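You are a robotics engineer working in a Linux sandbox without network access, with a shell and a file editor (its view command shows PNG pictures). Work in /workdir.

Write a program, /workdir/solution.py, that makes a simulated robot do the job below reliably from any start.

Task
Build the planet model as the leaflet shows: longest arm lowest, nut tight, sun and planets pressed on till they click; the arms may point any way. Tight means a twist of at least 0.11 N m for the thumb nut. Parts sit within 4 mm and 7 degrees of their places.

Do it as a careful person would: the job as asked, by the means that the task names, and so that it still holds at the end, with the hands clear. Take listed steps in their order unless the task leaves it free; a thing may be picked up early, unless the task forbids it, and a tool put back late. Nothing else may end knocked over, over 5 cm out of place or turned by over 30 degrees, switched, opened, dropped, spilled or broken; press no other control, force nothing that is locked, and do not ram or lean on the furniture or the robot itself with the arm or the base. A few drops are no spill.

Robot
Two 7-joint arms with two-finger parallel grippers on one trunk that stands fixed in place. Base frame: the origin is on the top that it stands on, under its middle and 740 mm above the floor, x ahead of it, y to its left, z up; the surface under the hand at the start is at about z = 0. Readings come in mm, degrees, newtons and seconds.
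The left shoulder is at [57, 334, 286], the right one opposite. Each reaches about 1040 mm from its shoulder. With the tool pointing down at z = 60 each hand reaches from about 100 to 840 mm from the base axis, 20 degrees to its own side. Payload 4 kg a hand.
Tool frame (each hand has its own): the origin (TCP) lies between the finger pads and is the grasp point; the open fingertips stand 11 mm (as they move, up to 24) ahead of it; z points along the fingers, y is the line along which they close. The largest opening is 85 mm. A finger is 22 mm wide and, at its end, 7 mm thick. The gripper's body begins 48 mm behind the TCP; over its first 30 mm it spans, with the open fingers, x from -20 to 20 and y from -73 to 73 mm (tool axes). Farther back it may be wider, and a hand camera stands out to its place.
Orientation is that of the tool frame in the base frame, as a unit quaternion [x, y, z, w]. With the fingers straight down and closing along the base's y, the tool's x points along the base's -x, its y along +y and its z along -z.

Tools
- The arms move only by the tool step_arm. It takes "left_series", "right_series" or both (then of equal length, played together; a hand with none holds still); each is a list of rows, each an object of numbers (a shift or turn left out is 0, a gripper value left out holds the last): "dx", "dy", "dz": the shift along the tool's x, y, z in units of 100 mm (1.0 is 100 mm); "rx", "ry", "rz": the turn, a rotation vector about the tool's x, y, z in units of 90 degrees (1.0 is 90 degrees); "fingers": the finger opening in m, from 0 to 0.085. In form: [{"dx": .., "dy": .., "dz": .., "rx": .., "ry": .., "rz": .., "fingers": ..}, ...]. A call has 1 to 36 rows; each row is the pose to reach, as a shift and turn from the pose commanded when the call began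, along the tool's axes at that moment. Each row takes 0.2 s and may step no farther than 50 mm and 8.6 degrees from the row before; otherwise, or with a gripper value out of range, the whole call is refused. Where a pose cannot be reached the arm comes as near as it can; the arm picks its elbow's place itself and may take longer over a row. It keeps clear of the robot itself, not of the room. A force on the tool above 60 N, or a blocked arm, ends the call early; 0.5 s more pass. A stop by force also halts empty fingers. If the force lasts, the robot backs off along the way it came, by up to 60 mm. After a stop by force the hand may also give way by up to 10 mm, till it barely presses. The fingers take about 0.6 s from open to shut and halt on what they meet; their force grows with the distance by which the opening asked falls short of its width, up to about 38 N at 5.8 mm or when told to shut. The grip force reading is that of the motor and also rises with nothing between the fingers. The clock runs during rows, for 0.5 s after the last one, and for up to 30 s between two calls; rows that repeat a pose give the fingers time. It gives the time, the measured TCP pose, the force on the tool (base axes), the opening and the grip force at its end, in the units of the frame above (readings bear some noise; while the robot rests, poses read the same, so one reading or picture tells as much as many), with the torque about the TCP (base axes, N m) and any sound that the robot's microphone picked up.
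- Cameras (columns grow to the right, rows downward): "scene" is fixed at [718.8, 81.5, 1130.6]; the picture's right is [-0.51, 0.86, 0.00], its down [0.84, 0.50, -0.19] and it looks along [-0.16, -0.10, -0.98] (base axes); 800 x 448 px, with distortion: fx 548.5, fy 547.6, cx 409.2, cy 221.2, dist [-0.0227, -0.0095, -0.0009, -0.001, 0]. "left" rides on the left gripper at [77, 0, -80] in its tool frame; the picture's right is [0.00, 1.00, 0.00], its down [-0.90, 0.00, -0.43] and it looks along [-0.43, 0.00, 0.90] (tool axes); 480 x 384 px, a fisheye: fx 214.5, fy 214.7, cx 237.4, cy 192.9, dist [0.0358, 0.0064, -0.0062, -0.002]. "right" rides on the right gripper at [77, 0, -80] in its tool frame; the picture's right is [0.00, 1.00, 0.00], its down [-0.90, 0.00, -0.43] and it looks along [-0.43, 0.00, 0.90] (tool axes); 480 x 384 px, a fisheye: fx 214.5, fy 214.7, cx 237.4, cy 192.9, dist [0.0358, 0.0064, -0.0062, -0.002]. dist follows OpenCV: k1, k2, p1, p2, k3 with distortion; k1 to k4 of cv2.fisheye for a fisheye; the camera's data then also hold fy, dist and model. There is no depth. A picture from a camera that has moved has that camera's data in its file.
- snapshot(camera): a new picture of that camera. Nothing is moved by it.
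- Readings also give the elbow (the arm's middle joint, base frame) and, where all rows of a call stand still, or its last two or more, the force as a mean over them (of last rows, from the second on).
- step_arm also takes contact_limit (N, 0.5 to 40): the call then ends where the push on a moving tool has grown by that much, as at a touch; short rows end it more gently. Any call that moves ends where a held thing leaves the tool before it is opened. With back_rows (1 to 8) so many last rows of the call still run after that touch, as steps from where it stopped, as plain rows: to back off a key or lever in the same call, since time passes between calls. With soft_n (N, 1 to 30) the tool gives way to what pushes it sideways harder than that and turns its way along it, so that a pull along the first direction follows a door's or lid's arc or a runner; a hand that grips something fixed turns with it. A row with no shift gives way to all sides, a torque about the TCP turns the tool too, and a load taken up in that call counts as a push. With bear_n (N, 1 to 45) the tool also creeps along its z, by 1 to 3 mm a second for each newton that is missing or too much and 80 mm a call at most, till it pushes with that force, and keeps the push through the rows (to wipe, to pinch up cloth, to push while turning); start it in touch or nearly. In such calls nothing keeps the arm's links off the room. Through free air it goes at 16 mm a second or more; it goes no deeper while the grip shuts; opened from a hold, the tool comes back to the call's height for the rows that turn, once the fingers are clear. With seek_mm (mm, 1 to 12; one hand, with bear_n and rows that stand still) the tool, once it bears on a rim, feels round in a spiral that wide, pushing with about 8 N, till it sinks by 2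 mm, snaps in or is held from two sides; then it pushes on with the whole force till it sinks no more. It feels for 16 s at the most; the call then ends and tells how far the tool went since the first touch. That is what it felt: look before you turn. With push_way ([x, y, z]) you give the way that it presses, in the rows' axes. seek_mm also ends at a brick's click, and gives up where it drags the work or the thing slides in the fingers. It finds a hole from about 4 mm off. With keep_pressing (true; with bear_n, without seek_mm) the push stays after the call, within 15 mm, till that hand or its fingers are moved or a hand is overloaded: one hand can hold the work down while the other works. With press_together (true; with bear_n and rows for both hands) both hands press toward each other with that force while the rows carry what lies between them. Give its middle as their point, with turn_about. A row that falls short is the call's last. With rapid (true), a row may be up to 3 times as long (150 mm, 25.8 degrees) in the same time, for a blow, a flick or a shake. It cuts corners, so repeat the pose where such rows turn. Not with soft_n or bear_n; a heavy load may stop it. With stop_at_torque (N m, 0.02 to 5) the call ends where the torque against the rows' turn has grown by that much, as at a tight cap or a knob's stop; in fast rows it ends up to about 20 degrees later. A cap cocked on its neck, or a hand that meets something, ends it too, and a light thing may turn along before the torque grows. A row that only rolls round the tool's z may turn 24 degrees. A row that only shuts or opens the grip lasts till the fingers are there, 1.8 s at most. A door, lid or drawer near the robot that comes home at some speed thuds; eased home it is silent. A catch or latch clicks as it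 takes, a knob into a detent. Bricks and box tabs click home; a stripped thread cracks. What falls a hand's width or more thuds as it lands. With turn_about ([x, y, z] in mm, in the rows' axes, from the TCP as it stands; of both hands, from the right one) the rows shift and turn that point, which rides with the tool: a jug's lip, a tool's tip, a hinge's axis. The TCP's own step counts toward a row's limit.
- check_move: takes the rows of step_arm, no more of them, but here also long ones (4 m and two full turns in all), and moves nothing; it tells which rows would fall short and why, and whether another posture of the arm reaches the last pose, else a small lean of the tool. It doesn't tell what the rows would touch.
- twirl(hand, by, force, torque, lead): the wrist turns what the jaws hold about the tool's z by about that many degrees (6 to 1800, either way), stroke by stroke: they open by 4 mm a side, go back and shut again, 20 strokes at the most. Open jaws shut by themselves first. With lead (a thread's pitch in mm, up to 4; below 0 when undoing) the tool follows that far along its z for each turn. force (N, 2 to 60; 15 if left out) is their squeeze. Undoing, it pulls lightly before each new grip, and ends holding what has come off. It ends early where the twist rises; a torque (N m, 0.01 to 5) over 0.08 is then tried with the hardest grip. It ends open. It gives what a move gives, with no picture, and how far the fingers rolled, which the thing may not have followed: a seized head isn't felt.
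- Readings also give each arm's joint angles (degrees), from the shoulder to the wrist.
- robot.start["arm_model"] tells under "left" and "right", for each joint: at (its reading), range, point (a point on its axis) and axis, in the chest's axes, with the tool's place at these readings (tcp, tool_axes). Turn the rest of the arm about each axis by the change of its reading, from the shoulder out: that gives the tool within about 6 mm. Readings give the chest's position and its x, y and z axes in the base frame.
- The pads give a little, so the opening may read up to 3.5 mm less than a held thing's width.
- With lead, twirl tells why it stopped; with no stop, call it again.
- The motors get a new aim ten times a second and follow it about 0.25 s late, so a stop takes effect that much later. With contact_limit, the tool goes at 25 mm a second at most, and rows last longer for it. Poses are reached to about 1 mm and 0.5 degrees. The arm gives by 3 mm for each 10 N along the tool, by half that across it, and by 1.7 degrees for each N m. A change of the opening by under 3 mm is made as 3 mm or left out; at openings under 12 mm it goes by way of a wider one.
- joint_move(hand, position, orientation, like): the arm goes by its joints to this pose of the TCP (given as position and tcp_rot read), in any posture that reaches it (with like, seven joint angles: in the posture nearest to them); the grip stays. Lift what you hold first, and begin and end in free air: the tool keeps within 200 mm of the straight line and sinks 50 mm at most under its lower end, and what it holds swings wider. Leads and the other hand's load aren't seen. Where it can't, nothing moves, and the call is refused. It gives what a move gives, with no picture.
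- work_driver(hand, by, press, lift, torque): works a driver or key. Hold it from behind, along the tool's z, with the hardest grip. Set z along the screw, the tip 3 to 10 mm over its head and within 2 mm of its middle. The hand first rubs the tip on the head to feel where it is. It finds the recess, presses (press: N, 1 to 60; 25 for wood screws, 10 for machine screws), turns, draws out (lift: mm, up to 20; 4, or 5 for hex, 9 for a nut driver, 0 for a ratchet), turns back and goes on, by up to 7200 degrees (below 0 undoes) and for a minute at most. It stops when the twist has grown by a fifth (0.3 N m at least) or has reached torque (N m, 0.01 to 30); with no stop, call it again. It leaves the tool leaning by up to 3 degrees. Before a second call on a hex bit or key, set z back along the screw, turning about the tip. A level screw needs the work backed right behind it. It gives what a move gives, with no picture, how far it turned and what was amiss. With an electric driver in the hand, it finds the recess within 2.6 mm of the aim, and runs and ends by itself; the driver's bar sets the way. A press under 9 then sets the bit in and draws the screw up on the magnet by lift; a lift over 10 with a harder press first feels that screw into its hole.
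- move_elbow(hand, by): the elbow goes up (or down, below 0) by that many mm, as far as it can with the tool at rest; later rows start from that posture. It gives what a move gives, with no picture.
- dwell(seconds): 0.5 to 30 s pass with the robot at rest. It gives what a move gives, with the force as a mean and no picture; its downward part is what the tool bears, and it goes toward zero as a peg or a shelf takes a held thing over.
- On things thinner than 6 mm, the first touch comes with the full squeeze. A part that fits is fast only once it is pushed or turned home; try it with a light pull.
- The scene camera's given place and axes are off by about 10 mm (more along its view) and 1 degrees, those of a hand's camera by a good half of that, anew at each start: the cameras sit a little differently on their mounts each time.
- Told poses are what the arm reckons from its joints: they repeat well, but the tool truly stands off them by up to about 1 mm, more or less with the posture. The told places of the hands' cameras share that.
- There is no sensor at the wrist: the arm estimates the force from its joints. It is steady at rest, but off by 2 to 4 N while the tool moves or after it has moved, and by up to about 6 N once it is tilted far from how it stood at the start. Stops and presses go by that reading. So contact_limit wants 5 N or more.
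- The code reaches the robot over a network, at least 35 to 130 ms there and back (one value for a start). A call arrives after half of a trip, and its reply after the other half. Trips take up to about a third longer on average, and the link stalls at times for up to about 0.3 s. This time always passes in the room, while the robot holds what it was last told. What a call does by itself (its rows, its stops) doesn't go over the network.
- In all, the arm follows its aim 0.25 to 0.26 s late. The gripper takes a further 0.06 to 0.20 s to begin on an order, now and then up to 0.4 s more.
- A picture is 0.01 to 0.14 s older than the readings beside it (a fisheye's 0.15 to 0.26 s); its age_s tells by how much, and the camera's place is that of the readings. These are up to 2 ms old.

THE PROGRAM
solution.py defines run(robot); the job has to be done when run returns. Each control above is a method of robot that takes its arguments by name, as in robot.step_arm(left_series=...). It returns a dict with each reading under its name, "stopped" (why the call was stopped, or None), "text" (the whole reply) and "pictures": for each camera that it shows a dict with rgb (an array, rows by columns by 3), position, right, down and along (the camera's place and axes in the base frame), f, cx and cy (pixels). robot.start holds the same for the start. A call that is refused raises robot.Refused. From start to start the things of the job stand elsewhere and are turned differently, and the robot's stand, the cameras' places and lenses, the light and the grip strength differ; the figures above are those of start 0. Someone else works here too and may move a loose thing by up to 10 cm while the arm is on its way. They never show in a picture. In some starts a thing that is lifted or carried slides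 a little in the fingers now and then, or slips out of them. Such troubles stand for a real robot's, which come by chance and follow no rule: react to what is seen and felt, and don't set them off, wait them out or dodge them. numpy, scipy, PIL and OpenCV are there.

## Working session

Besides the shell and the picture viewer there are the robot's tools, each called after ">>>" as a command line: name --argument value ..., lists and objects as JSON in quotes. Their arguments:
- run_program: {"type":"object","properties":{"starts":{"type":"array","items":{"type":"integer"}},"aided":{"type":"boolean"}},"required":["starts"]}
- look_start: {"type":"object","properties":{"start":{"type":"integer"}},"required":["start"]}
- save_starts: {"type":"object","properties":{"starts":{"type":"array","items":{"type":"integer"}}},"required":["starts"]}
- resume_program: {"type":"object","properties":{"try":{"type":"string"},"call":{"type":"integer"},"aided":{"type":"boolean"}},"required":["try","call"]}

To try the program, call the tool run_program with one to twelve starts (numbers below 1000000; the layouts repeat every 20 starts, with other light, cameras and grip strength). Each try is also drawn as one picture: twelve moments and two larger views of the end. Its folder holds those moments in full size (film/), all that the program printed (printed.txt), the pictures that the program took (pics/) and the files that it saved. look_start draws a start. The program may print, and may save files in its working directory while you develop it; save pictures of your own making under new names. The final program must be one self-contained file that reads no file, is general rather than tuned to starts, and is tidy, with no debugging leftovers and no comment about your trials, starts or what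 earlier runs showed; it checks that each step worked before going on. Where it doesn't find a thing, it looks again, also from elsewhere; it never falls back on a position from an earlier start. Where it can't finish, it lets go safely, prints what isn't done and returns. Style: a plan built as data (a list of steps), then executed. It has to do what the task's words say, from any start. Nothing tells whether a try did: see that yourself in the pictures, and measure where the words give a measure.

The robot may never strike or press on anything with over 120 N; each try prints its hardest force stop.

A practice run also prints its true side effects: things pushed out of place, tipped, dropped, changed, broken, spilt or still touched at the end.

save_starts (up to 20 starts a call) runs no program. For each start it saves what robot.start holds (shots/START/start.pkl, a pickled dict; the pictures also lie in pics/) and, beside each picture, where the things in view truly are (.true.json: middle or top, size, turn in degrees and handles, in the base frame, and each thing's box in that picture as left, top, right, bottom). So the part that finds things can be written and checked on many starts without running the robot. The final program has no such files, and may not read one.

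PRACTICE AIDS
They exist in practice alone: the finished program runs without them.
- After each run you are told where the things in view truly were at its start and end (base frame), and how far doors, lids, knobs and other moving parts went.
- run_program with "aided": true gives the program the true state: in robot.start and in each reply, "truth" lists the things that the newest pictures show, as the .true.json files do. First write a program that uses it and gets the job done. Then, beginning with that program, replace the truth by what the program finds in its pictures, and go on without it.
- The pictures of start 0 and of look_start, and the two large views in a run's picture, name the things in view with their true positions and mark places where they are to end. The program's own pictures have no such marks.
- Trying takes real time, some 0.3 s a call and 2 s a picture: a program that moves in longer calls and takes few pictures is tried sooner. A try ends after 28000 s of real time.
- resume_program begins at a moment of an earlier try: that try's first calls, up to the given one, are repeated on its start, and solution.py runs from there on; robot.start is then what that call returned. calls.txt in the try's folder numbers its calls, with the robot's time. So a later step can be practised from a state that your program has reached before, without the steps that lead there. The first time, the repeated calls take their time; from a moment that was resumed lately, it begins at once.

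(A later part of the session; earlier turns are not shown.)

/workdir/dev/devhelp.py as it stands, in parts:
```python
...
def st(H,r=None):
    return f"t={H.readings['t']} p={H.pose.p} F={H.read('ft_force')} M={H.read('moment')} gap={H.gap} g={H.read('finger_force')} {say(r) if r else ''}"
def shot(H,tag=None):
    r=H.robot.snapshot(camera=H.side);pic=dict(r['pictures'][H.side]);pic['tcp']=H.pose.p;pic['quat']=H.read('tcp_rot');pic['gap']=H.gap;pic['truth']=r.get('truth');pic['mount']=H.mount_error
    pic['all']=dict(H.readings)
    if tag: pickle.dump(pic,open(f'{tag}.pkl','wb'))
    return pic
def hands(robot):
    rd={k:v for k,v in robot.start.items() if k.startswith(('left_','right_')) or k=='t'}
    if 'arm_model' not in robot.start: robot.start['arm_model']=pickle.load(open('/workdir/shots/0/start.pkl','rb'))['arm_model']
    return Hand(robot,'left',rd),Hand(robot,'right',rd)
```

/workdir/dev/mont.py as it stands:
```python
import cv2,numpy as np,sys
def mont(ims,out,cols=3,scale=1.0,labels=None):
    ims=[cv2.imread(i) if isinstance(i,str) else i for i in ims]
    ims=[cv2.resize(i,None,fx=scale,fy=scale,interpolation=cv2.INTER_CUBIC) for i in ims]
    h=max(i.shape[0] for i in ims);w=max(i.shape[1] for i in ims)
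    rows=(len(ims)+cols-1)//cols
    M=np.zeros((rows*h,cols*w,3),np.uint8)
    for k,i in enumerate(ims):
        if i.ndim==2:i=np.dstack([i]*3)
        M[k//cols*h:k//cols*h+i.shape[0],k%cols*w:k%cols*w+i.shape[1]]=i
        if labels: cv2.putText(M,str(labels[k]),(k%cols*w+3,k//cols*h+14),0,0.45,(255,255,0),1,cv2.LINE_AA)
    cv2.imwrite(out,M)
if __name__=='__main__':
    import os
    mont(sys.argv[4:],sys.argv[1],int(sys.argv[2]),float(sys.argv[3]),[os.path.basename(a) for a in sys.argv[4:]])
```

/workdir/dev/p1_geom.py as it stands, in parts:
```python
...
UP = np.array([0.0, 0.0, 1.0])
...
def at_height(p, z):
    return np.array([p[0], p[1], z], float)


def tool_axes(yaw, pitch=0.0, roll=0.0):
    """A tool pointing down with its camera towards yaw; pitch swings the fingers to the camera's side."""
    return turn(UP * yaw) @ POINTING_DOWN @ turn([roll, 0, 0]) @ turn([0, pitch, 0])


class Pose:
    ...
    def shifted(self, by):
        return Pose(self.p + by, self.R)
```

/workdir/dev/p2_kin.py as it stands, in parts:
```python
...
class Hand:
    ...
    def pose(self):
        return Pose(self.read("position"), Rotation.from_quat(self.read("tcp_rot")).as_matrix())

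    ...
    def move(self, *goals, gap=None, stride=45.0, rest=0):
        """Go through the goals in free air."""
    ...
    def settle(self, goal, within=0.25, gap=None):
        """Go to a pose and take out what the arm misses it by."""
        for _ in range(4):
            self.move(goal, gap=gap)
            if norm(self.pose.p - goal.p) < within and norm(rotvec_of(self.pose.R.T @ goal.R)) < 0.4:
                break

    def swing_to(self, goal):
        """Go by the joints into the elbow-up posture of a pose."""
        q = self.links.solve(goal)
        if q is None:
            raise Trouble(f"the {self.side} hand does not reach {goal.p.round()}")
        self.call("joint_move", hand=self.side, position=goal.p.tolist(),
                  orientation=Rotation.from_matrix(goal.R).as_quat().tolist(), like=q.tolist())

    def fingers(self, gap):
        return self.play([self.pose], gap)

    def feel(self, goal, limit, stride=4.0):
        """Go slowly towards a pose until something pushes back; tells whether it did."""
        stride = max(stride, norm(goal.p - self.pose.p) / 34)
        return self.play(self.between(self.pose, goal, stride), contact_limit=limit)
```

View /tmp/a.png

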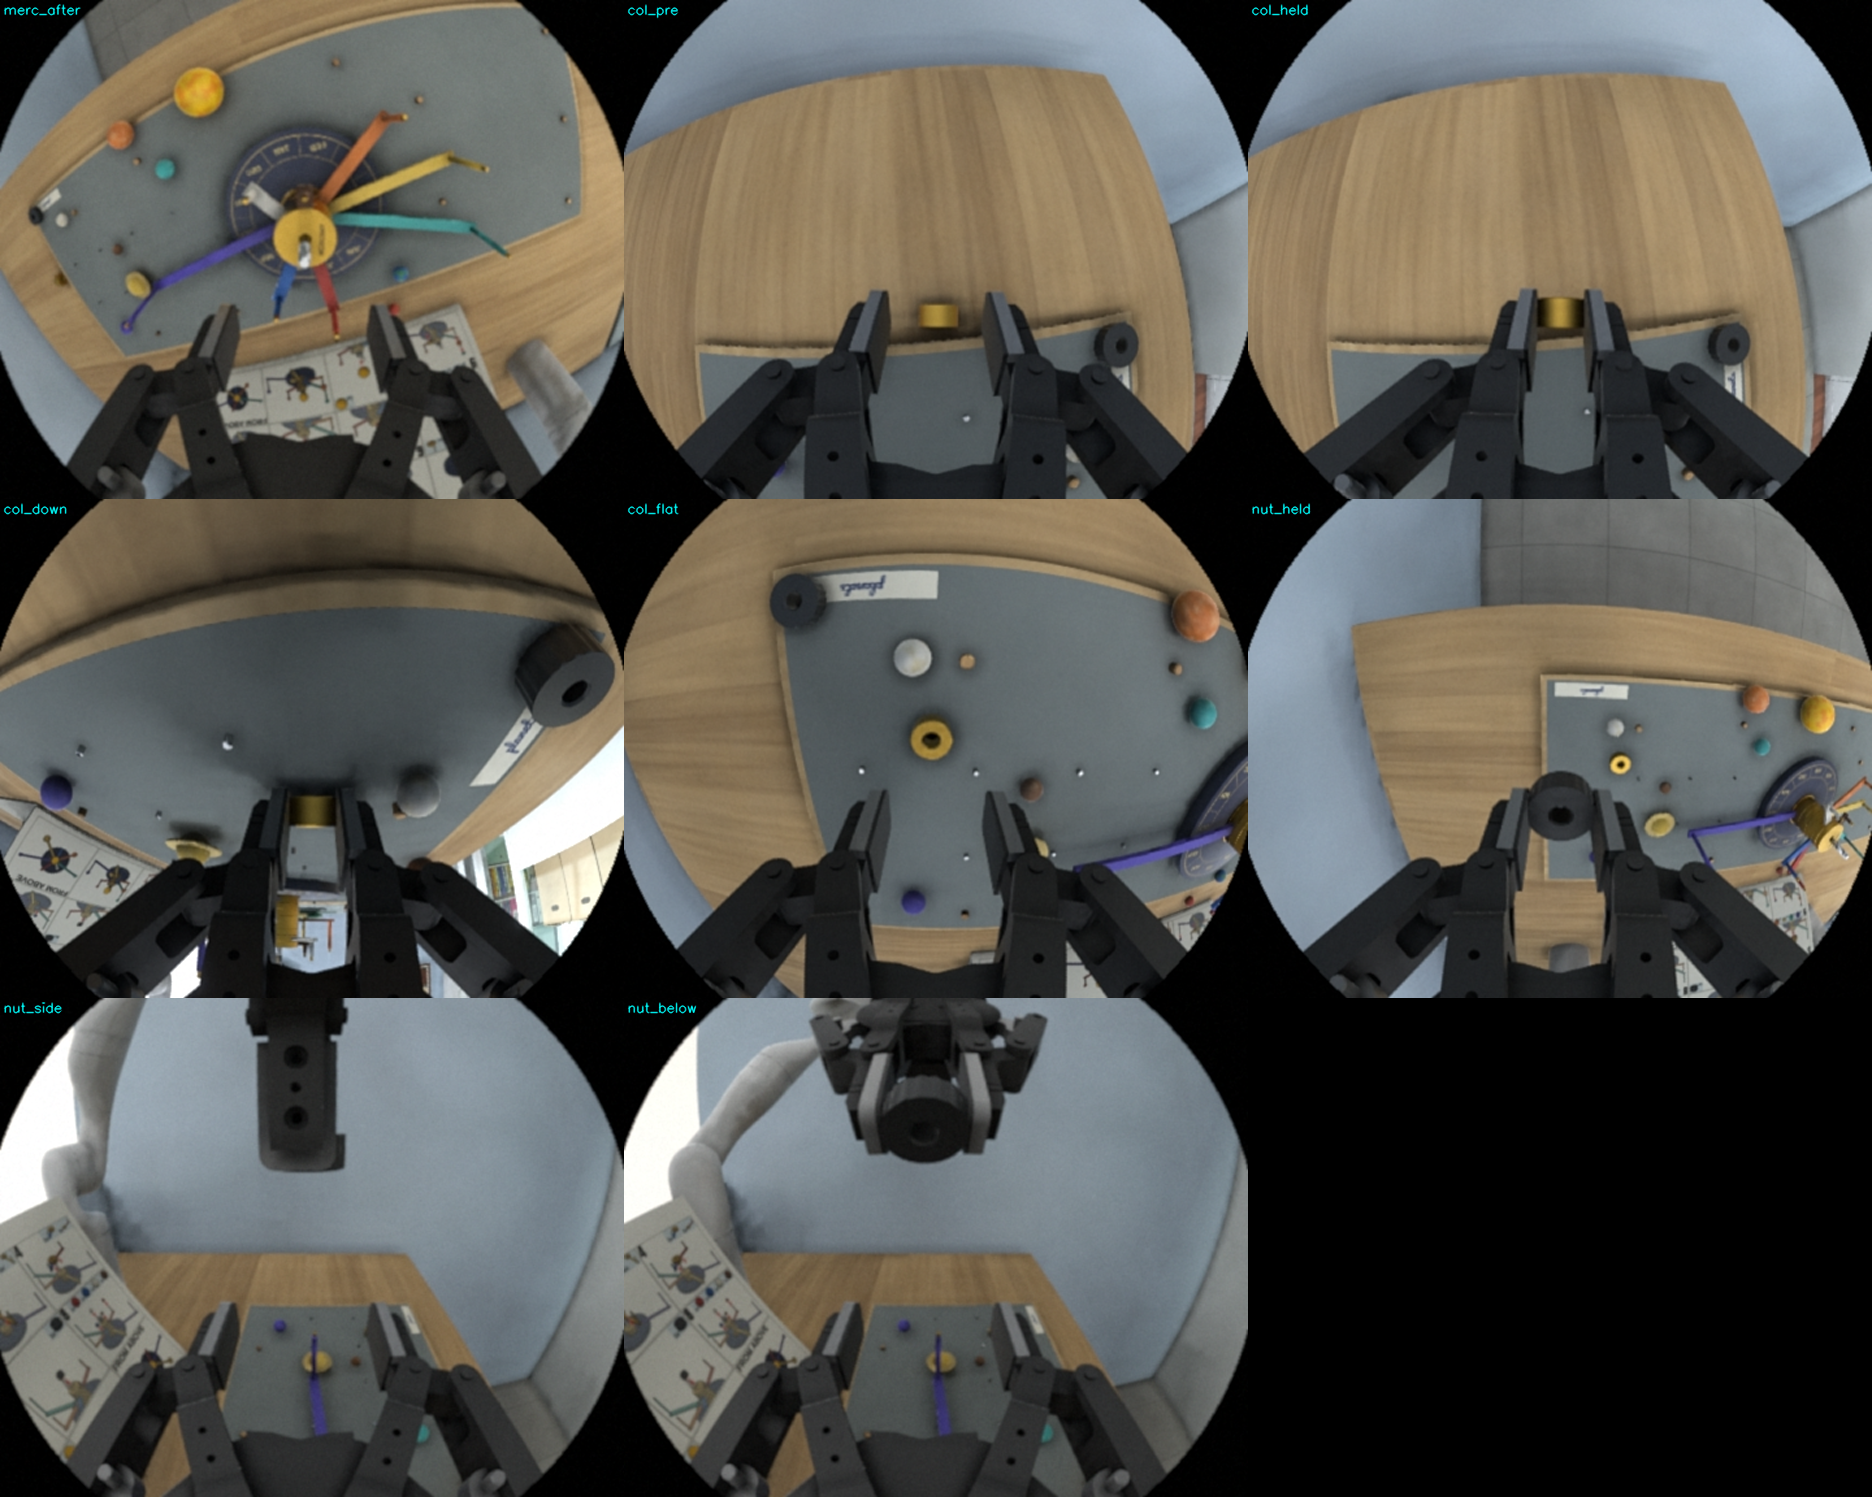

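```bash
cd /workdir; ls; ls dev runs; cat dev/p1_geom.py dev/p2_kin.py dev/devhelp.py
```

```text
dev
pics
runs
shots
solution.py
start0
dev:
ba.py
devhelp.py
dial.py
e1.py
e2.py
e3.py
gridv.py
lib0.py
mont.py
p1_geom.py
p2_kin.py
show.py
t.py
t_kin.py
vis.py

runs:
002_start0
003_start0
004_start0
005_start0
006_start0
007_start0
008_start0
009_start0
import itertools
import math

import cv2
import numpy as np
from scipy import ndimage
from scipy.optimize import least_squares
from scipy.spatial.transform import Rotation

UP = np.array([0.0, 0.0, 1.0])
POINTING_DOWN = np.diag([1.0, -1.0, -1.0])


class Trouble(Exception):
    """A step did not work out; the message says what was seen or felt."""


# ---------------------------------------------------------------- geometry (mm, degrees)

def norm(v):
    return float(np.linalg.norm(v))


def unit(v):
    v = np.asarray(v, float)
    return v / (np.linalg.norm(v, axis=-1, keepdims=True) + 1e-12)


def turn(rotvec):
    """Rotation matrix of a rotation vector."""
    x, y, z = rotvec
    size = math.sqrt(x * x + y * y + z * z)
    if size < 1e-9:
        return np.eye(3)
    k = np.array([[0, -z, y], [z, 0, -x], [-y, x, 0]]) / size
    return np.eye(3) + math.sin(math.radians(size)) * k + (1 - math.cos(math.radians(size))) * k @ k


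def rotvec_of(R):
    return Rotation.from_matrix(R).as_rotvec(degrees=True)


def angle_between(a, b):
    return math.degrees(math.atan2(norm(np.cross(a, b)), float(np.dot(a, b))))


def turn_onto(a, b):
    """The smallest rotation that takes direction a to direction b."""
    axis = np.cross(a, b)
    if norm(axis) < 1e-9:
        axis = across(a)[0]
    return turn(unit(axis) * angle_between(a, b))


def across(axis):
    """Two unit vectors at right angles to an axis and to each other."""
    axis = unit(axis)
    u = unit(np.cross([0.0, 1.0, 0.0] if abs(axis[1]) < 0.9 else [1.0, 0.0, 0.0], axis))
    return u, np.cross(axis, u)


def wrap(angle):
    return (angle + 180.0) % 360.0 - 180.0


def heading(angle):
    return np.array([math.cos(math.radians(angle)), math.sin(math.radians(angle)), 0.0])


def bearing(v):
    return math.degrees(math.atan2(v[1], v[0]))


def at_height(p, z):
    return np.array([p[0], p[1], z], float)


def tool_axes(yaw, pitch=0.0, roll=0.0):
    """A tool pointing down with its camera towards yaw; pitch swings the fingers to the camera's side."""
    return turn(UP * yaw) @ POINTING_DOWN @ turn([roll, 0, 0]) @ turn([0, pitch, 0])


class Pose:
    def __init__(self, p, R=None):
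        self.p = np.array(p, float)
        self.R = np.eye(3) if R is None else np.array(R, float)

    def __matmul__(self, other):
        return Pose(self.p + self.R @ other.p, self.R @ other.R)

    def inverse(self):
        return Pose(-self.R.T @ self.p, self.R.T)

    def to_world(self, points):
        return np.asarray(points, float) @ self.R.T + self.p

    def to_local(self, points):
        return (np.asarray(points, float) - self.p) @ self.R

    def shifted(self, by):
        return Pose(self.p + by, self.R)


# ---------------------------------------------------------------- the robot's arms

class Linkage:
    """One arm's joints, for telling beforehand what it reaches with its elbow up."""

    def __init__(self, start, side):
        model = start["arm_model"][side]
        chest = Pose(start["chest position"], np.array(start["chest axes"]).T)
        self.zero = np.array(model["at"], float)
        self.limits = np.array(model["range"], float)
        self.points = chest.to_world(model["point"])
        self.axes = unit(np.array(model["axis"]) @ chest.R.T)
        u, _, vt = np.linalg.svd(chest.R @ np.array(model["tool_axes"]).T)
        self.tool = Pose(chest.to_world(model["tcp"]), u @ vt)
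        self.column = at_height(self.points[0], 0.0)
        self.sense = np.sign(self.axes[0][2])

    def forward(self, q):
        """The tool's pose, and each joint's point and axis."""
        R, t = np.eye(3), np.zeros(3)
        points, axes = np.empty((7, 3)), np.empty((7, 3))
        for i in range(7):
            points[i], axes[i] = R @ self.points[i] + t, R @ self.axes[i]
            R = R @ turn(self.axes[i] * (q[i] - self.zero[i]))
            t = points[i] - R @ self.points[i]
        return Pose(t, R) @ self.tool, points, axes

    def follow(self, pose, q):
        """Joint angles near q that give the pose with the third joint straight, or None."""
        q = np.array(q, float)
        q[2] = 0.0
        free = [0, 1, 3, 4, 5, 6]
        for _ in range(25):
            now, points, axes = self.forward(q)
            miss = np.r_[pose.p - now.p, np.radians(rotvec_of(pose.R @ now.R.T)) * 300]
            if norm(miss) < 1.0:
                return q
            J = np.hstack([np.cross(axes, now.p - points), axes * 300])[free].T
            step = np.degrees(np.linalg.solve(J.T @ J + 40 * np.eye(6), J.T @ miss))
            q[free] += step * min(1.0, 35 / (np.abs(step).max() + 1e-9))
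            q[3] = max(q[3], 3.0)
        return None

    def slack(self, q):
        """How many degrees are left to the nearest joint limit; a nearly straight elbow counts as one."""
        return min((q - self.limits[:, 0]).min(), (self.limits[:, 1] - q).min(), (q[3] - 12.0) / 2)

    def solve(self, pose):
        """The elbow-up posture for a pose, or None where the arm does not reach it."""
        wrist = pose.p - 309.0 * pose.R[:, 2] - self.column
        span = norm(wrist - UP * self.points[1][2])
        if not 240.0 < span < 812.0:
            return None
        azimuth = bearing(wrist)
        bend = 2 * math.degrees(math.acos(min(span / 820.0, 1.0)))
        roll = wrap(swing_and_twist(pose.R)[1] - azimuth)
        q = self.follow(pose, [self.sense * azimuth, 90 - bend / 2, 0, bend, 0, 90 - bend / 2, self.sense * roll])
        if q is None:
            return None
        if abs(wrap(q[4])) > 115:
            q[4:] = q[4] + 180, -q[5], q[6] + 180
        q = wrap(q)
        return q if self.slack(q) > 3.0 else None


def swing_and_twist(R):
    """An orientation as a lean from pointing down (a rotation vector) and a yaw before that lean."""
    lean = turn_onto(-UP, R[:, 2])
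    return rotvec_of(lean), bearing((lean.T @ R)[:, 0])


class Hand:
    """Moves one hand along straight lines and keeps its newest readings."""

    def __init__(self, robot, side, readings):
        self.robot, self.side, self.readings = robot, side, readings
        self.links = Linkage(robot.start, side)
        self.mount_error = np.zeros(6)

    def read(self, name):
        return np.array(self.readings[f"{self.side}_{name}"], float)

    @property
    def pose(self):
        return Pose(self.read("position"), Rotation.from_quat(self.read("tcp_rot")).as_matrix())

    @property
    def gap(self):
        return float(self.read("finger_gap"))

    def call(self, control, **arguments):
        try:
            reply = getattr(self.robot, control)(**arguments)
        except self.robot.Refused as refusal:
            raise Trouble(f"{control} was refused: {refusal}") from refusal
        self.readings.update({name: value for name, value in reply.items() if name in self.readings})
        return reply

    def rows_to(self, poses, gap=None):
        here, rows = self.pose, []
        for pose in poses:
            numbers = np.r_[here.to_local(pose.p) / 100, rotvec_of(here.R.T @ pose.R) / 90]
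            rows.append(dict(zip(("dx", "dy", "dz", "rx", "ry", "rz"), map(float, numbers))))
            if gap is not None:
                rows[-1]["fingers"] = float(np.clip(gap, 0, 85)) / 1000
        return rows

    def play(self, poses, gap=None, **options):
        return self.call("step_arm", **{f"{self.side}_series": self.rows_to(poses, gap)}, **options)

    def between(self, a, b, stride):
        """Poses from a to b, turning the way that keeps the last joint within its range."""
        (lean_a, yaw_a), (lean_b, yaw_b) = swing_and_twist(a.R), swing_and_twist(b.R)
        out_a, out_b = (bearing(x.p - 309.0 * x.R[:, 2] - self.links.column) for x in (a, b))
        spin = wrap(yaw_b - out_b) - wrap(yaw_a - out_a) + wrap(out_b - out_a)
        if abs(wrap(spin)) < 12:
            spin = wrap(spin)
        count = max(1, math.ceil(norm(b.p - a.p) / stride), math.ceil(math.hypot(spin, 1.3 * norm(lean_b - lean_a)) / 8))
        return [Pose(a.p + (b.p - a.p) * t, turn(lean_a + (lean_b - lean_a) * t) @ tool_axes(yaw_a + spin * t))
                for t in np.arange(1, count + 1) / count]

    def move(self, *goals, gap=None, stride=45.0, rest=0):
        """Go through the goals in free air."""
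        poses = []
        for goal in goals:
            poses += self.between(poses[-1] if poses else self.pose, goal, stride)
        poses += poses[-1:] * rest
        while poses:
            count = len(poses) if len(poses) <= 36 else math.ceil(len(poses) / math.ceil(len(poses) / 36))
            reply = self.play(poses[:count], gap)
            if reply["stopped"] or norm(self.pose.p - poses[count - 1].p) > 6:
                raise Trouble(f"the {self.side} hand did not get there: {reply['stopped'] or 'out of reach'}")
            poses = poses[count:]
        return reply

    def settle(self, goal, within=0.25, gap=None):
        """Go to a pose and take out what the arm misses it by."""
        for _ in range(4):
            self.move(goal, gap=gap)
            if norm(self.pose.p - goal.p) < within and norm(rotvec_of(self.pose.R.T @ goal.R)) < 0.4:
                break

    def swing_to(self, goal):
        """Go by the joints into the elbow-up posture of a pose."""
        q = self.links.solve(goal)
        if q is None:
            raise Trouble(f"the {self.side} hand does not reach {goal.p.round()}")
        self.call("joint_move", hand=self.side, position=goal.p.tolist(),
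                  orientation=Rotation.from_matrix(goal.R).as_quat().tolist(), like=q.tolist())

    def fingers(self, gap):
        return self.play([self.pose], gap)

    def feel(self, goal, limit, stride=4.0):
        """Go slowly towards a pose until something pushes back; tells whether it did."""
        stride = max(stride, norm(goal.p - self.pose.p) / 34)
        return self.play(self.between(self.pose, goal, stride), contact_limit=limit)

import pickle, time, os
def say(r):
    return [l for l in r['text'].split('\n') if not l.startswith(('left_','right_','chest','t:')) and 'joints allow' not in l]
def st(H,r=None):
    return f"t={H.readings['t']} p={H.pose.p} F={H.read('ft_force')} M={H.read('moment')} gap={H.gap} g={H.read('finger_force')} {say(r) if r else ''}"
def shot(H,tag=None):
    r=H.robot.snapshot(camera=H.side);pic=dict(r['pictures'][H.side]);pic['tcp']=H.pose.p;pic['quat']=H.read('tcp_rot');pic['gap']=H.gap;pic['truth']=r.get('truth');pic['mount']=H.mount_error
    pic['all']=dict(H.readings)
    if tag: pickle.dump(pic,open(f'{tag}.pkl','wb'))
    return pic
def hands(robot):
    rd={k:v for k,v in robot.start.items() if k.startswith(('left_','right_')) or k=='t'}
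    if 'arm_model' not in robot.start: robot.start['arm_model']=pickle.load(open('/workdir/shots/0/start.pkl','rb'))['arm_model']
    return Hand(robot,'left',rd),Hand(robot,'right',rd)
```

```bash
cd /workdir; cat dev/e3.py; tail -20 runs/009_start0/calls.txt | cut -c1-250; cat dev/vis.py dev/show.py dev/dial.py
```

```text
def tip(g): return 11+math.sqrt(57.4**2-(g/2-5.5)**2)-43.9-0.5
def run(robot):
    L,R=hands(robot)
    park={'left':Pose([380,400,300],tool_axes(0)),'right':Pose([380,-400,300],tool_axes(0))}
    B=np.array([480,-20,0.])
    def up(H,z=215): return Pose(at_height(H.pose.p,max(z,H.pose.p[2])),H.pose.R)
    def place(H,tag,obj_in_tool,goal_R,seat,open_):
        def tool(z): return Pose(at_height(B,z),goal_R)@obj_in_tool.inverse()
        H.move(up(H,200),Pose(at_height(tool(0).p,200),tool(0).R));H.settle(tool(146),0.5);shot(H,tag+'_over');print(tag,'over',st(H),tool(146).p.round(1))
        r=H.feel(tool(seat-3),9);print(tag,'down',st(H,r),tool(seat).p.round(1));shot(H,tag+'_down')
        if open_:H.fingers(open_);H.move(up(H));shot(H,tag+'_after')
    H=R;obj=Pose([654.5,-96,6],turn([0,16,0])@turn(UP*75));g=Pose([0,0,3+tip(50)],tool_axes(0));t=obj@g
    H.move(Pose(at_height(t.p,200),tool_axes(75)),t.shifted(UP*40),gap=64);shot(H,'merc_pre')
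    H.settle(t,0.6);r=H.fingers(0);print('grip',st(H,r));g=obj.inverse()@H.pose
    H.move(Pose(t.p+UP*40,tool_axes(75)));shot(H,'merc_held')
    B[:2]+=[-2.1,.4];place(H,'merc',g.inverse(),turn(UP*-20),28+63,64);B[:2]-=[-2.1,.4]
    R.move(up(R),park['right'])
    # collar
    H=L;c=np.array([519.8,394.5,11]);ax=heading(84)
    Rt=tool_axes(84,40);t=Pose(c-Rt[:,2]*19,Rt).shifted(UP*2)
    H.move(up(H),Pose(at_height(t.p,215),t.R),t.shifted(UP*40),gap=40);shot(H,'col_pre')
    r=H.feel(t,8);print('col',st(H,r));r=H.fingers(0);print(st(H,r));held=H.pose.inverse()@Pose(c,turn_onto(UP,ax));H.move(H.pose.shifted(UP*50));shot(H,'col_held')
    t=Pose([555,290,8+11],tool_axes(84,-30));t.p-=t.R@held.p
    H.move(Pose(at_height(t.p,100),t.R),t.shifted(UP*10));r=H.feel(t.shifted(-UP*6),8);print('col down',st(H,r));shot(H,'col_down');H.fingers(40);H.move(up(H,100));H.move(Pose([540,290,80],tool_axes(0)));shot(H,'col_flat')
    H.move(up(H))
    # show the nut to the other hand
    t=Pose([626.5,358.7,10+tip(26)],tool_axes(0));H.move(Pose(at_height(t.p,215),t.R),t.shifted(UP*30),gap=42);H.settle(t,.5);r=H.fingers(0);print('nut',st(H,r));H.move(up(H));shot(H,'nut_held')
    H.move(Pose([450,60,330],tool_axes(0)))
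    R.swing_to(Pose([450,-30,250],tool_axes(90,90)));R.move(Pose([450,50,230],tool_axes(90,90)));shot(R,'nut_side')
    H.move(Pose([450,70,330],tool_axes(-90,50)));shot(R,'nut_below')
157 228.1 s snapshot
158 229.3 s step_arm
159 230.3 s step_arm
160 233.2 s step_arm
161 233.3 s snapshot
162 234.5 s step_arm
163 236.6 s step_arm
164 237.5 s step_arm
165 238.3 s step_arm
166 239.0 s step_arm
167 239.8 s step_arm
168 240.9 s step_arm
169 243.3 s step_arm
170 243.3 s snapshot
171 245.7 s step_arm
172 254.2 s joint_move
173 255.9 s step_arm
174 256.0 s snapshot
175 259.3 s step_arm
176 259.4 s snapshot
import numpy as np,cv2,pickle
from scipy.spatial.transform import Rotation as Rot
from mont import mont
class Cam:
    def __init__(s,pic,corr=None):
        s.pic=pic;s.img=pic['rgb'];s.p=np.array(pic['position'],float)
        R=np.c_[pic['right'],pic['down'],pic['along']];u,_,v=np.linalg.svd(R);s.R=u@v
        if corr is not None:
            s.p=s.p+s.R@corr[:3];s.R=s.R@Rot.from_rotvec(corr[3:6],degrees=True).as_matrix()
        s.f=np.array([pic['f'],pic['fy']]);s.c=np.array([pic['cx'],pic['cy']]);s.k=np.array(pic['dist']);s.fish=pic['model']=='fisheye'
    def project(s,P):
        q=(np.asarray(P,float)-s.p)@s.R
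        if s.fish:
            r=np.hypot(q[...,0],q[...,1])+1e-12;t=np.arctan2(r,q[...,2]);t2=t*t;k=s.k
            d=t*(1+t2*(k[0]+t2*(k[1]+t2*(k[2]+t2*k[3]))))
            return q[...,:2]*(d/r)[...,None]*s.f+s.c
        x=q[...,0]/q[...,2];y=q[...,1]/q[...,2];r2=x*x+y*y;k=s.k;g=1+r2*(k[0]+r2*(k[1]+r2*k[4]))
        return np.stack([x*g+2*k[2]*x*y+k[3]*(r2+2*x*x),y*g+k[2]*(r2+2*y*y)+2*k[3]*x*y],-1)*s.f+s.c
    def ray(s,uv):
        m=(np.asarray(uv,float)-s.c)/s.f
        if s.fish:
            d=np.hypot(m[...,0],m[...,1])+1e-12;t=d.copy();k=s.k
            for _ in range(10):
                t2=t*t;t=d/(1+t2*(k[0]+t2*(k[1]+t2*(k[2]+t2*k[3]))))
            q=np.concatenate([m*(np.sin(t)/d)[...,None],np.cos(t)[...,None]],-1)
        else:
            x,y=m[...,0].copy(),m[...,1].copy();k=s.k
            for _ in range(8):
                r2=x*x+y*y;g=1+r2*(k[0]+r2*(k[1]+r2*k[4]))
                x,y=(m[...,0]-2*k[2]*x*y-k[3]*(r2+2*x*x))/g,(m[...,1]-k[2]*(r2+2*y*y)-2*k[3]*x*y)/g
            q=np.stack([x,y,np.ones_like(x)],-1);q/=np.linalg.norm(q,axis=-1,keepdims=True)
        return q@s.R.T
    def onplane(s,uv,z):
        d=s.ray(uv);return s.p+d*((z-s.p[2])/d[...,2])[...,None]
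    def plane(s,o,u,v,w,h,res):
        a=(np.arange(int(w/res))-(int(w/res)-1)/2)*res;b=(np.arange(int(h/res))-(int(h/res)-1)/2)*res
        P=np.asarray(o,float)+a[None,:,None]*np.asarray(u,float)+b[:,None,None]*np.asarray(v,float)
        m=s.project(P).astype(np.float32)
        return cv2.remap(s.img,m[...,0],m[...,1],cv2.INTER_CUBIC)
    def facing(s,o,w,res,up=(0,0,1)):
        a=np.array(o,float)-s.p;a/=np.linalg.norm(a);v=-(np.array(up,float)-a*(a@up));v/=np.linalg.norm(v)
        return s.plane(o,np.cross(v,a),v,w,w,res)
def load(f): return pickle.load(open(f,'rb'))
def bgr(i): return np.ascontiguousarray(i[...,::-1])
from vis import *
import sys
d=sys.argv[1];cols=int(sys.argv[2]);sc=float(sys.argv[3]);T=sys.argv[4:]
import glob
d=glob.glob(f'/workdir/runs/{d}*')[0]
mont([bgr(load(f'{d}/{t}.pkl')['rgb']) for t in T],'/tmp/a.png',cols,sc,T)
from vis import *
from scipy.optimize import least_squares
from scipy.ndimage import map_coordinates,gaussian_filter1d
def samp(C,P):
    uv=C.project(P);return np.stack([map_coordinates(C.img[...,k].astype(float),[uv[...,1],uv[...,0]],order=1,mode='nearest') for k in range(3)],-1),uv
def rings(C,c,z,radii,w=4):
    ph=np.radians(np.arange(0,360,3.));out=[]
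    for k,(r,zz,kind) in enumerate(radii):
        s=np.arange(-w,w+.01,.2)
        P=np.stack([c[0]+np.outer(np.cos(ph),r+s),c[1]+np.outer(np.sin(ph),r+s),np.full((len(ph),len(s)),zz)],-1)
        I,uv=samp(C,P);g=I[...,0]+I[...,1]
        g=-gaussian_filter1d(g,4,axis=1,order=2 if kind=='ridge' else 1,mode='nearest')
        j=g[:,1:-1].argmax(1)+1;i=np.arange(len(ph));a,b,d=g[i,j-1],g[i,j],g[i,j+1]
        t=np.clip((a-d)/(2*(a-2*b+d)-1e-9),-1,1)
        p=uv[i,j]+(uv[i,j+1]-uv[i,j-1])/2*t[:,None]
        ok=(b>0.5*np.median(b))&(p[:,1]>5)&(p[:,1]<235)&(np.hypot(*(p-C.c).T)<215)&(j>2)&(j<len(s)-3)
        out.append(p[ok])
    return out
if __name__=='__main__':
  for hand,x0 in (('right',[2.2,-4.7,-12.4,.3,.3,-.1]),('left',None)):
    pics=[load(f'../runs/005_start0/cal_{hand}{k}.pkl') for k in range(10)]
    if x0 is None:
        import ba
        M=ba.matches(pics);x0=least_squares(lambda x:ba.resid(x,pics,M)[0],np.zeros(6),loss='cauchy',f_scale=0.4).x;print(x0)
    x=np.r_[x0,480,-20,26,28,27,57,79,0,0,0,0.]
    C=Cam(pics[0],x[:6]);rr=np.arange(10,95,1.);ph=np.radians(np.arange(0,360,3.))
    I,_=samp(C,np.stack([480+np.outer(np.cos(ph),rr),-20+np.outer(np.sin(ph),rr),np.full((len(ph),len(rr)),26)],-1))
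    print(list(zip(rr.astype(int).tolist(),np.median(I[...,0],0).astype(int).tolist())))
    for it in range(3):
        E=[rings(Cam(p,x[:6]),x[6:8],0,[(x[10],x[9],'edge'),(x[11],x[8],'ridge'),(x[12],x[8],'ridge')],w=5 if it==0 else 3) for p in pics]
        def res(x,split=False):
            o=[]
            for p,e in zip(pics,E):
                C=Cam(p,x[:6])
                o.append([np.hypot(*(C.onplane(e[k],x[9] if k==0 else x[8])[:,:2]-x[6:8]).T)-x[10+k] for k in range(3)])
            return o if split else np.concatenate(sum(o,[]))
        r=least_squares(res,x,loss='cauchy',f_scale=.4);x=r.x;print(hand,x[:13].round(2),np.median(abs(r.fun)))
    for p,e in zip(pics,E):
        C=Cam(p,x[:6])
        q=least_squares(lambda v:np.concatenate([np.hypot(*(C.onplane(e[k],v[2])[:,:2]-v[:2]).T)-x[10+k] for k in (1,2)]),[480,-20,25],loss='cauchy',f_scale=.3)
        print(q.x.round(2),np.median(abs(q.fun)).round(3))
```

View /workdir/start0/pics/000_scene.png

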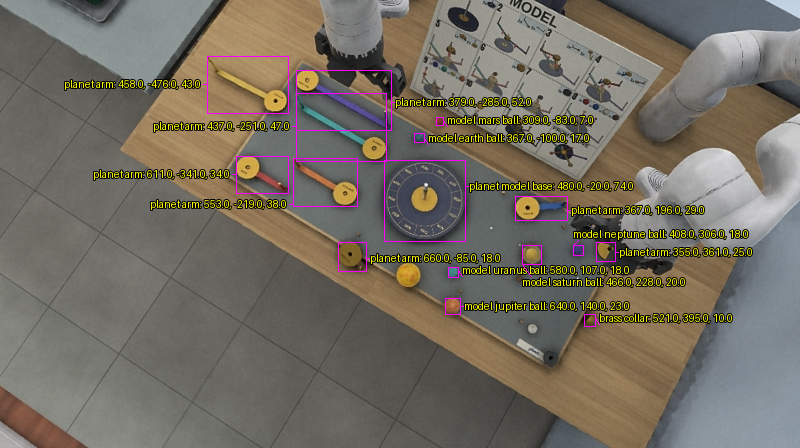

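```bash
cd /workdir/dev; python3 show.py 009 3 1 nut_held nut_side nut_below merc_over merc_after col_flat; ls ../runs/009_start0; cat mont.py; cat ../runs/009_start0/printed.txt | cut -c1-300
```

```text
calls.txt
col_down.pkl
col_flat.pkl
col_held.pkl
col_pre.pkl
film
film.png
merc_after.pkl
merc_down.pkl
merc_held.pkl
merc_over.pkl
merc_pre.pkl
nut_below.pkl
nut_held.pkl
nut_side.pkl
pics
printed.txt
solution.py
import cv2,numpy as np,sys
def mont(ims,out,cols=3,scale=1.0,labels=None):
    ims=[cv2.imread(i) if isinstance(i,str) else i for i in ims]
    ims=[cv2.resize(i,None,fx=scale,fy=scale,interpolation=cv2.INTER_CUBIC) for i in ims]
    h=max(i.shape[0] for i in ims);w=max(i.shape[1] for i in ims)
    rows=(len(ims)+cols-1)//cols
    M=np.zeros((rows*h,cols*w,3),np.uint8)
    for k,i in enumerate(ims):
        if i.ndim==2:i=np.dstack([i]*3)
        M[k//cols*h:k//cols*h+i.shape[0],k%cols*w:k%cols*w+i.shape[1]]=i
        if labels: cv2.putText(M,str(labels[k]),(k%cols*w+3,k//cols*h+14),0,0.45,(255,255,0),1,cv2.LINE_AA)
    cv2.imwrite(out,M)
if __name__=='__main__':
    import os
    mont(sys.argv[4:],sys.argv[1],int(sys.argv[2]),float(sys.argv[3]),[os.path.basename(a) for a in sys.argv[4:]])
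grip t=195.2 p=[661.2 -95.8  29.5] F=[2.  0.7 0.3] M=[ 0.13 -0.1   0.06] gap=50.1 g=37.7 []
merc over t=203.3 p=[477.9 -19.6 169.2] F=[-0.3  0.5 -3.5] M=[0.11 0.14 0.11] gap=50.1 g=37.5  [478.1 -19.6 170.4]
merc down t=206.9 p=[477.6 -19.4 114.8] F=[-3.5  1.1  3.2] M=[ 0.23 -0.01  0.19] gap=50.1 g=37.9 [] [478.1 -19.6 115.4]
col t=220.9 p=[518.5 382.2  27.6] F=[-0.8  0.7 -0.1] M=[-0.18 -0.2  -0.02] gap=40.5 g=0.0 []
t=222.1 p=[518.4 382.2  27.5] F=[-0.8  0.6 -0.1] M=[-0.19 -0.2  -0.02] gap=20.4 g=37.9 []
col down t=228.1 p=[555.6 301.7  34.8] F=[0.1 0.9 2.5] M=[-0.03 -0.06 -0.08] gap=20.4 g=37.8 ["stopped in row 4 (left hand): the force on the tool changed by as much as was asked; the commanded pose now lies on the row's line, as far along as the tool got"]
nut t=240.9 p=[626.3 358.6  33.8] F=[-0.9  0.3 -0.1] M=[-0.04 -0.15 -0.12] gap=27.3 g=37.6 []
```

View /tmp/a.png

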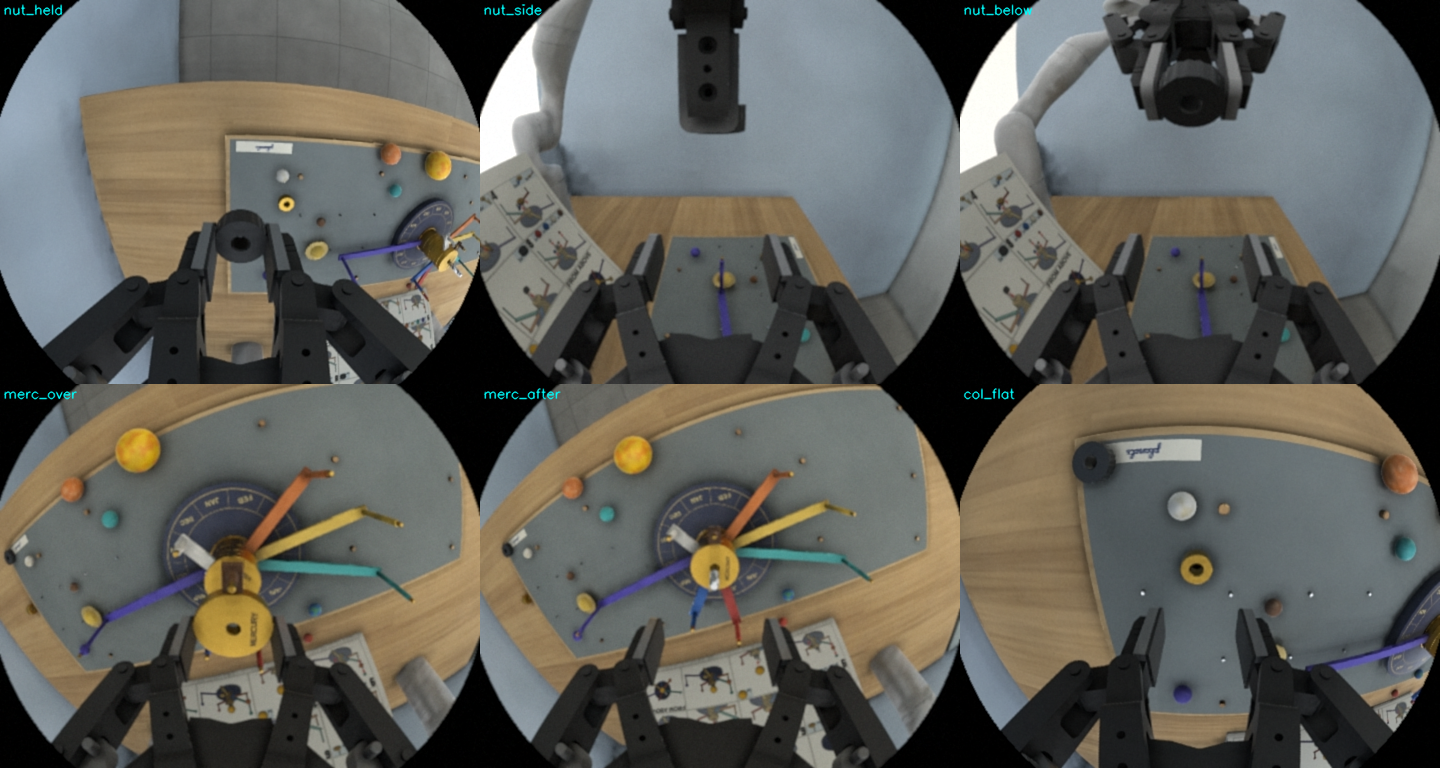

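```bash
cd /workdir; cat > dev/e4.py <<'EOF'
def tip(g): return 11+math.sqrt(57.4**2-(g/2-5.5)**2)-43.9-0.5
def run(robot):
    L,R=hands(robot)
    park={'left':Pose([380,400,300],tool_axes(0)),'right':Pose([380,-400,300],tool_axes(0))}
    B=np.array([480,-20,0.])
    def up(H,z=215): return Pose(at_height(H.pose.p,max(z,H.pose.p[2])),H.pose.R)
    H=L
    t=Pose([630,260,8+10+tip(26)],tool_axes(0))
    H.move(Pose([450,70,340],tool_axes(0)),Pose(at_height(t.p,215),t.R),t.shifted(UP*10));r=H.feel(t.shifted(-UP*12),8);print('nut down',st(H,r));nutp=H.pose;H.fingers(42);H.move(up(H,100));shot(H,'nut_flat')
    R.move(Pose([450,-100,280],tool_axes(90,90)));R.swing_to(park['right'])
    t=Pose([555,292,8+2+tip(22)],tool_axes(0));H.move(t.shifted(UP*40),gap=40);shot(H,'col_pre');H.settle(t,.5);r=H.fingers(0);print('col',st(H,r));H.move(up(H,200));shot(H,'col_held')
    H.move(Pose(at_height(B,200),tool_axes(-30)));H.settle(Pose(at_height(B,146+2+tip(22)),tool_axes(-30)),.4);shot(H,'col_over')
EOF
cat dev/p1_geom.py dev/p2_kin.py dev/devhelp.py dev/e4.py > solution.py
```

```text
(no output)
```

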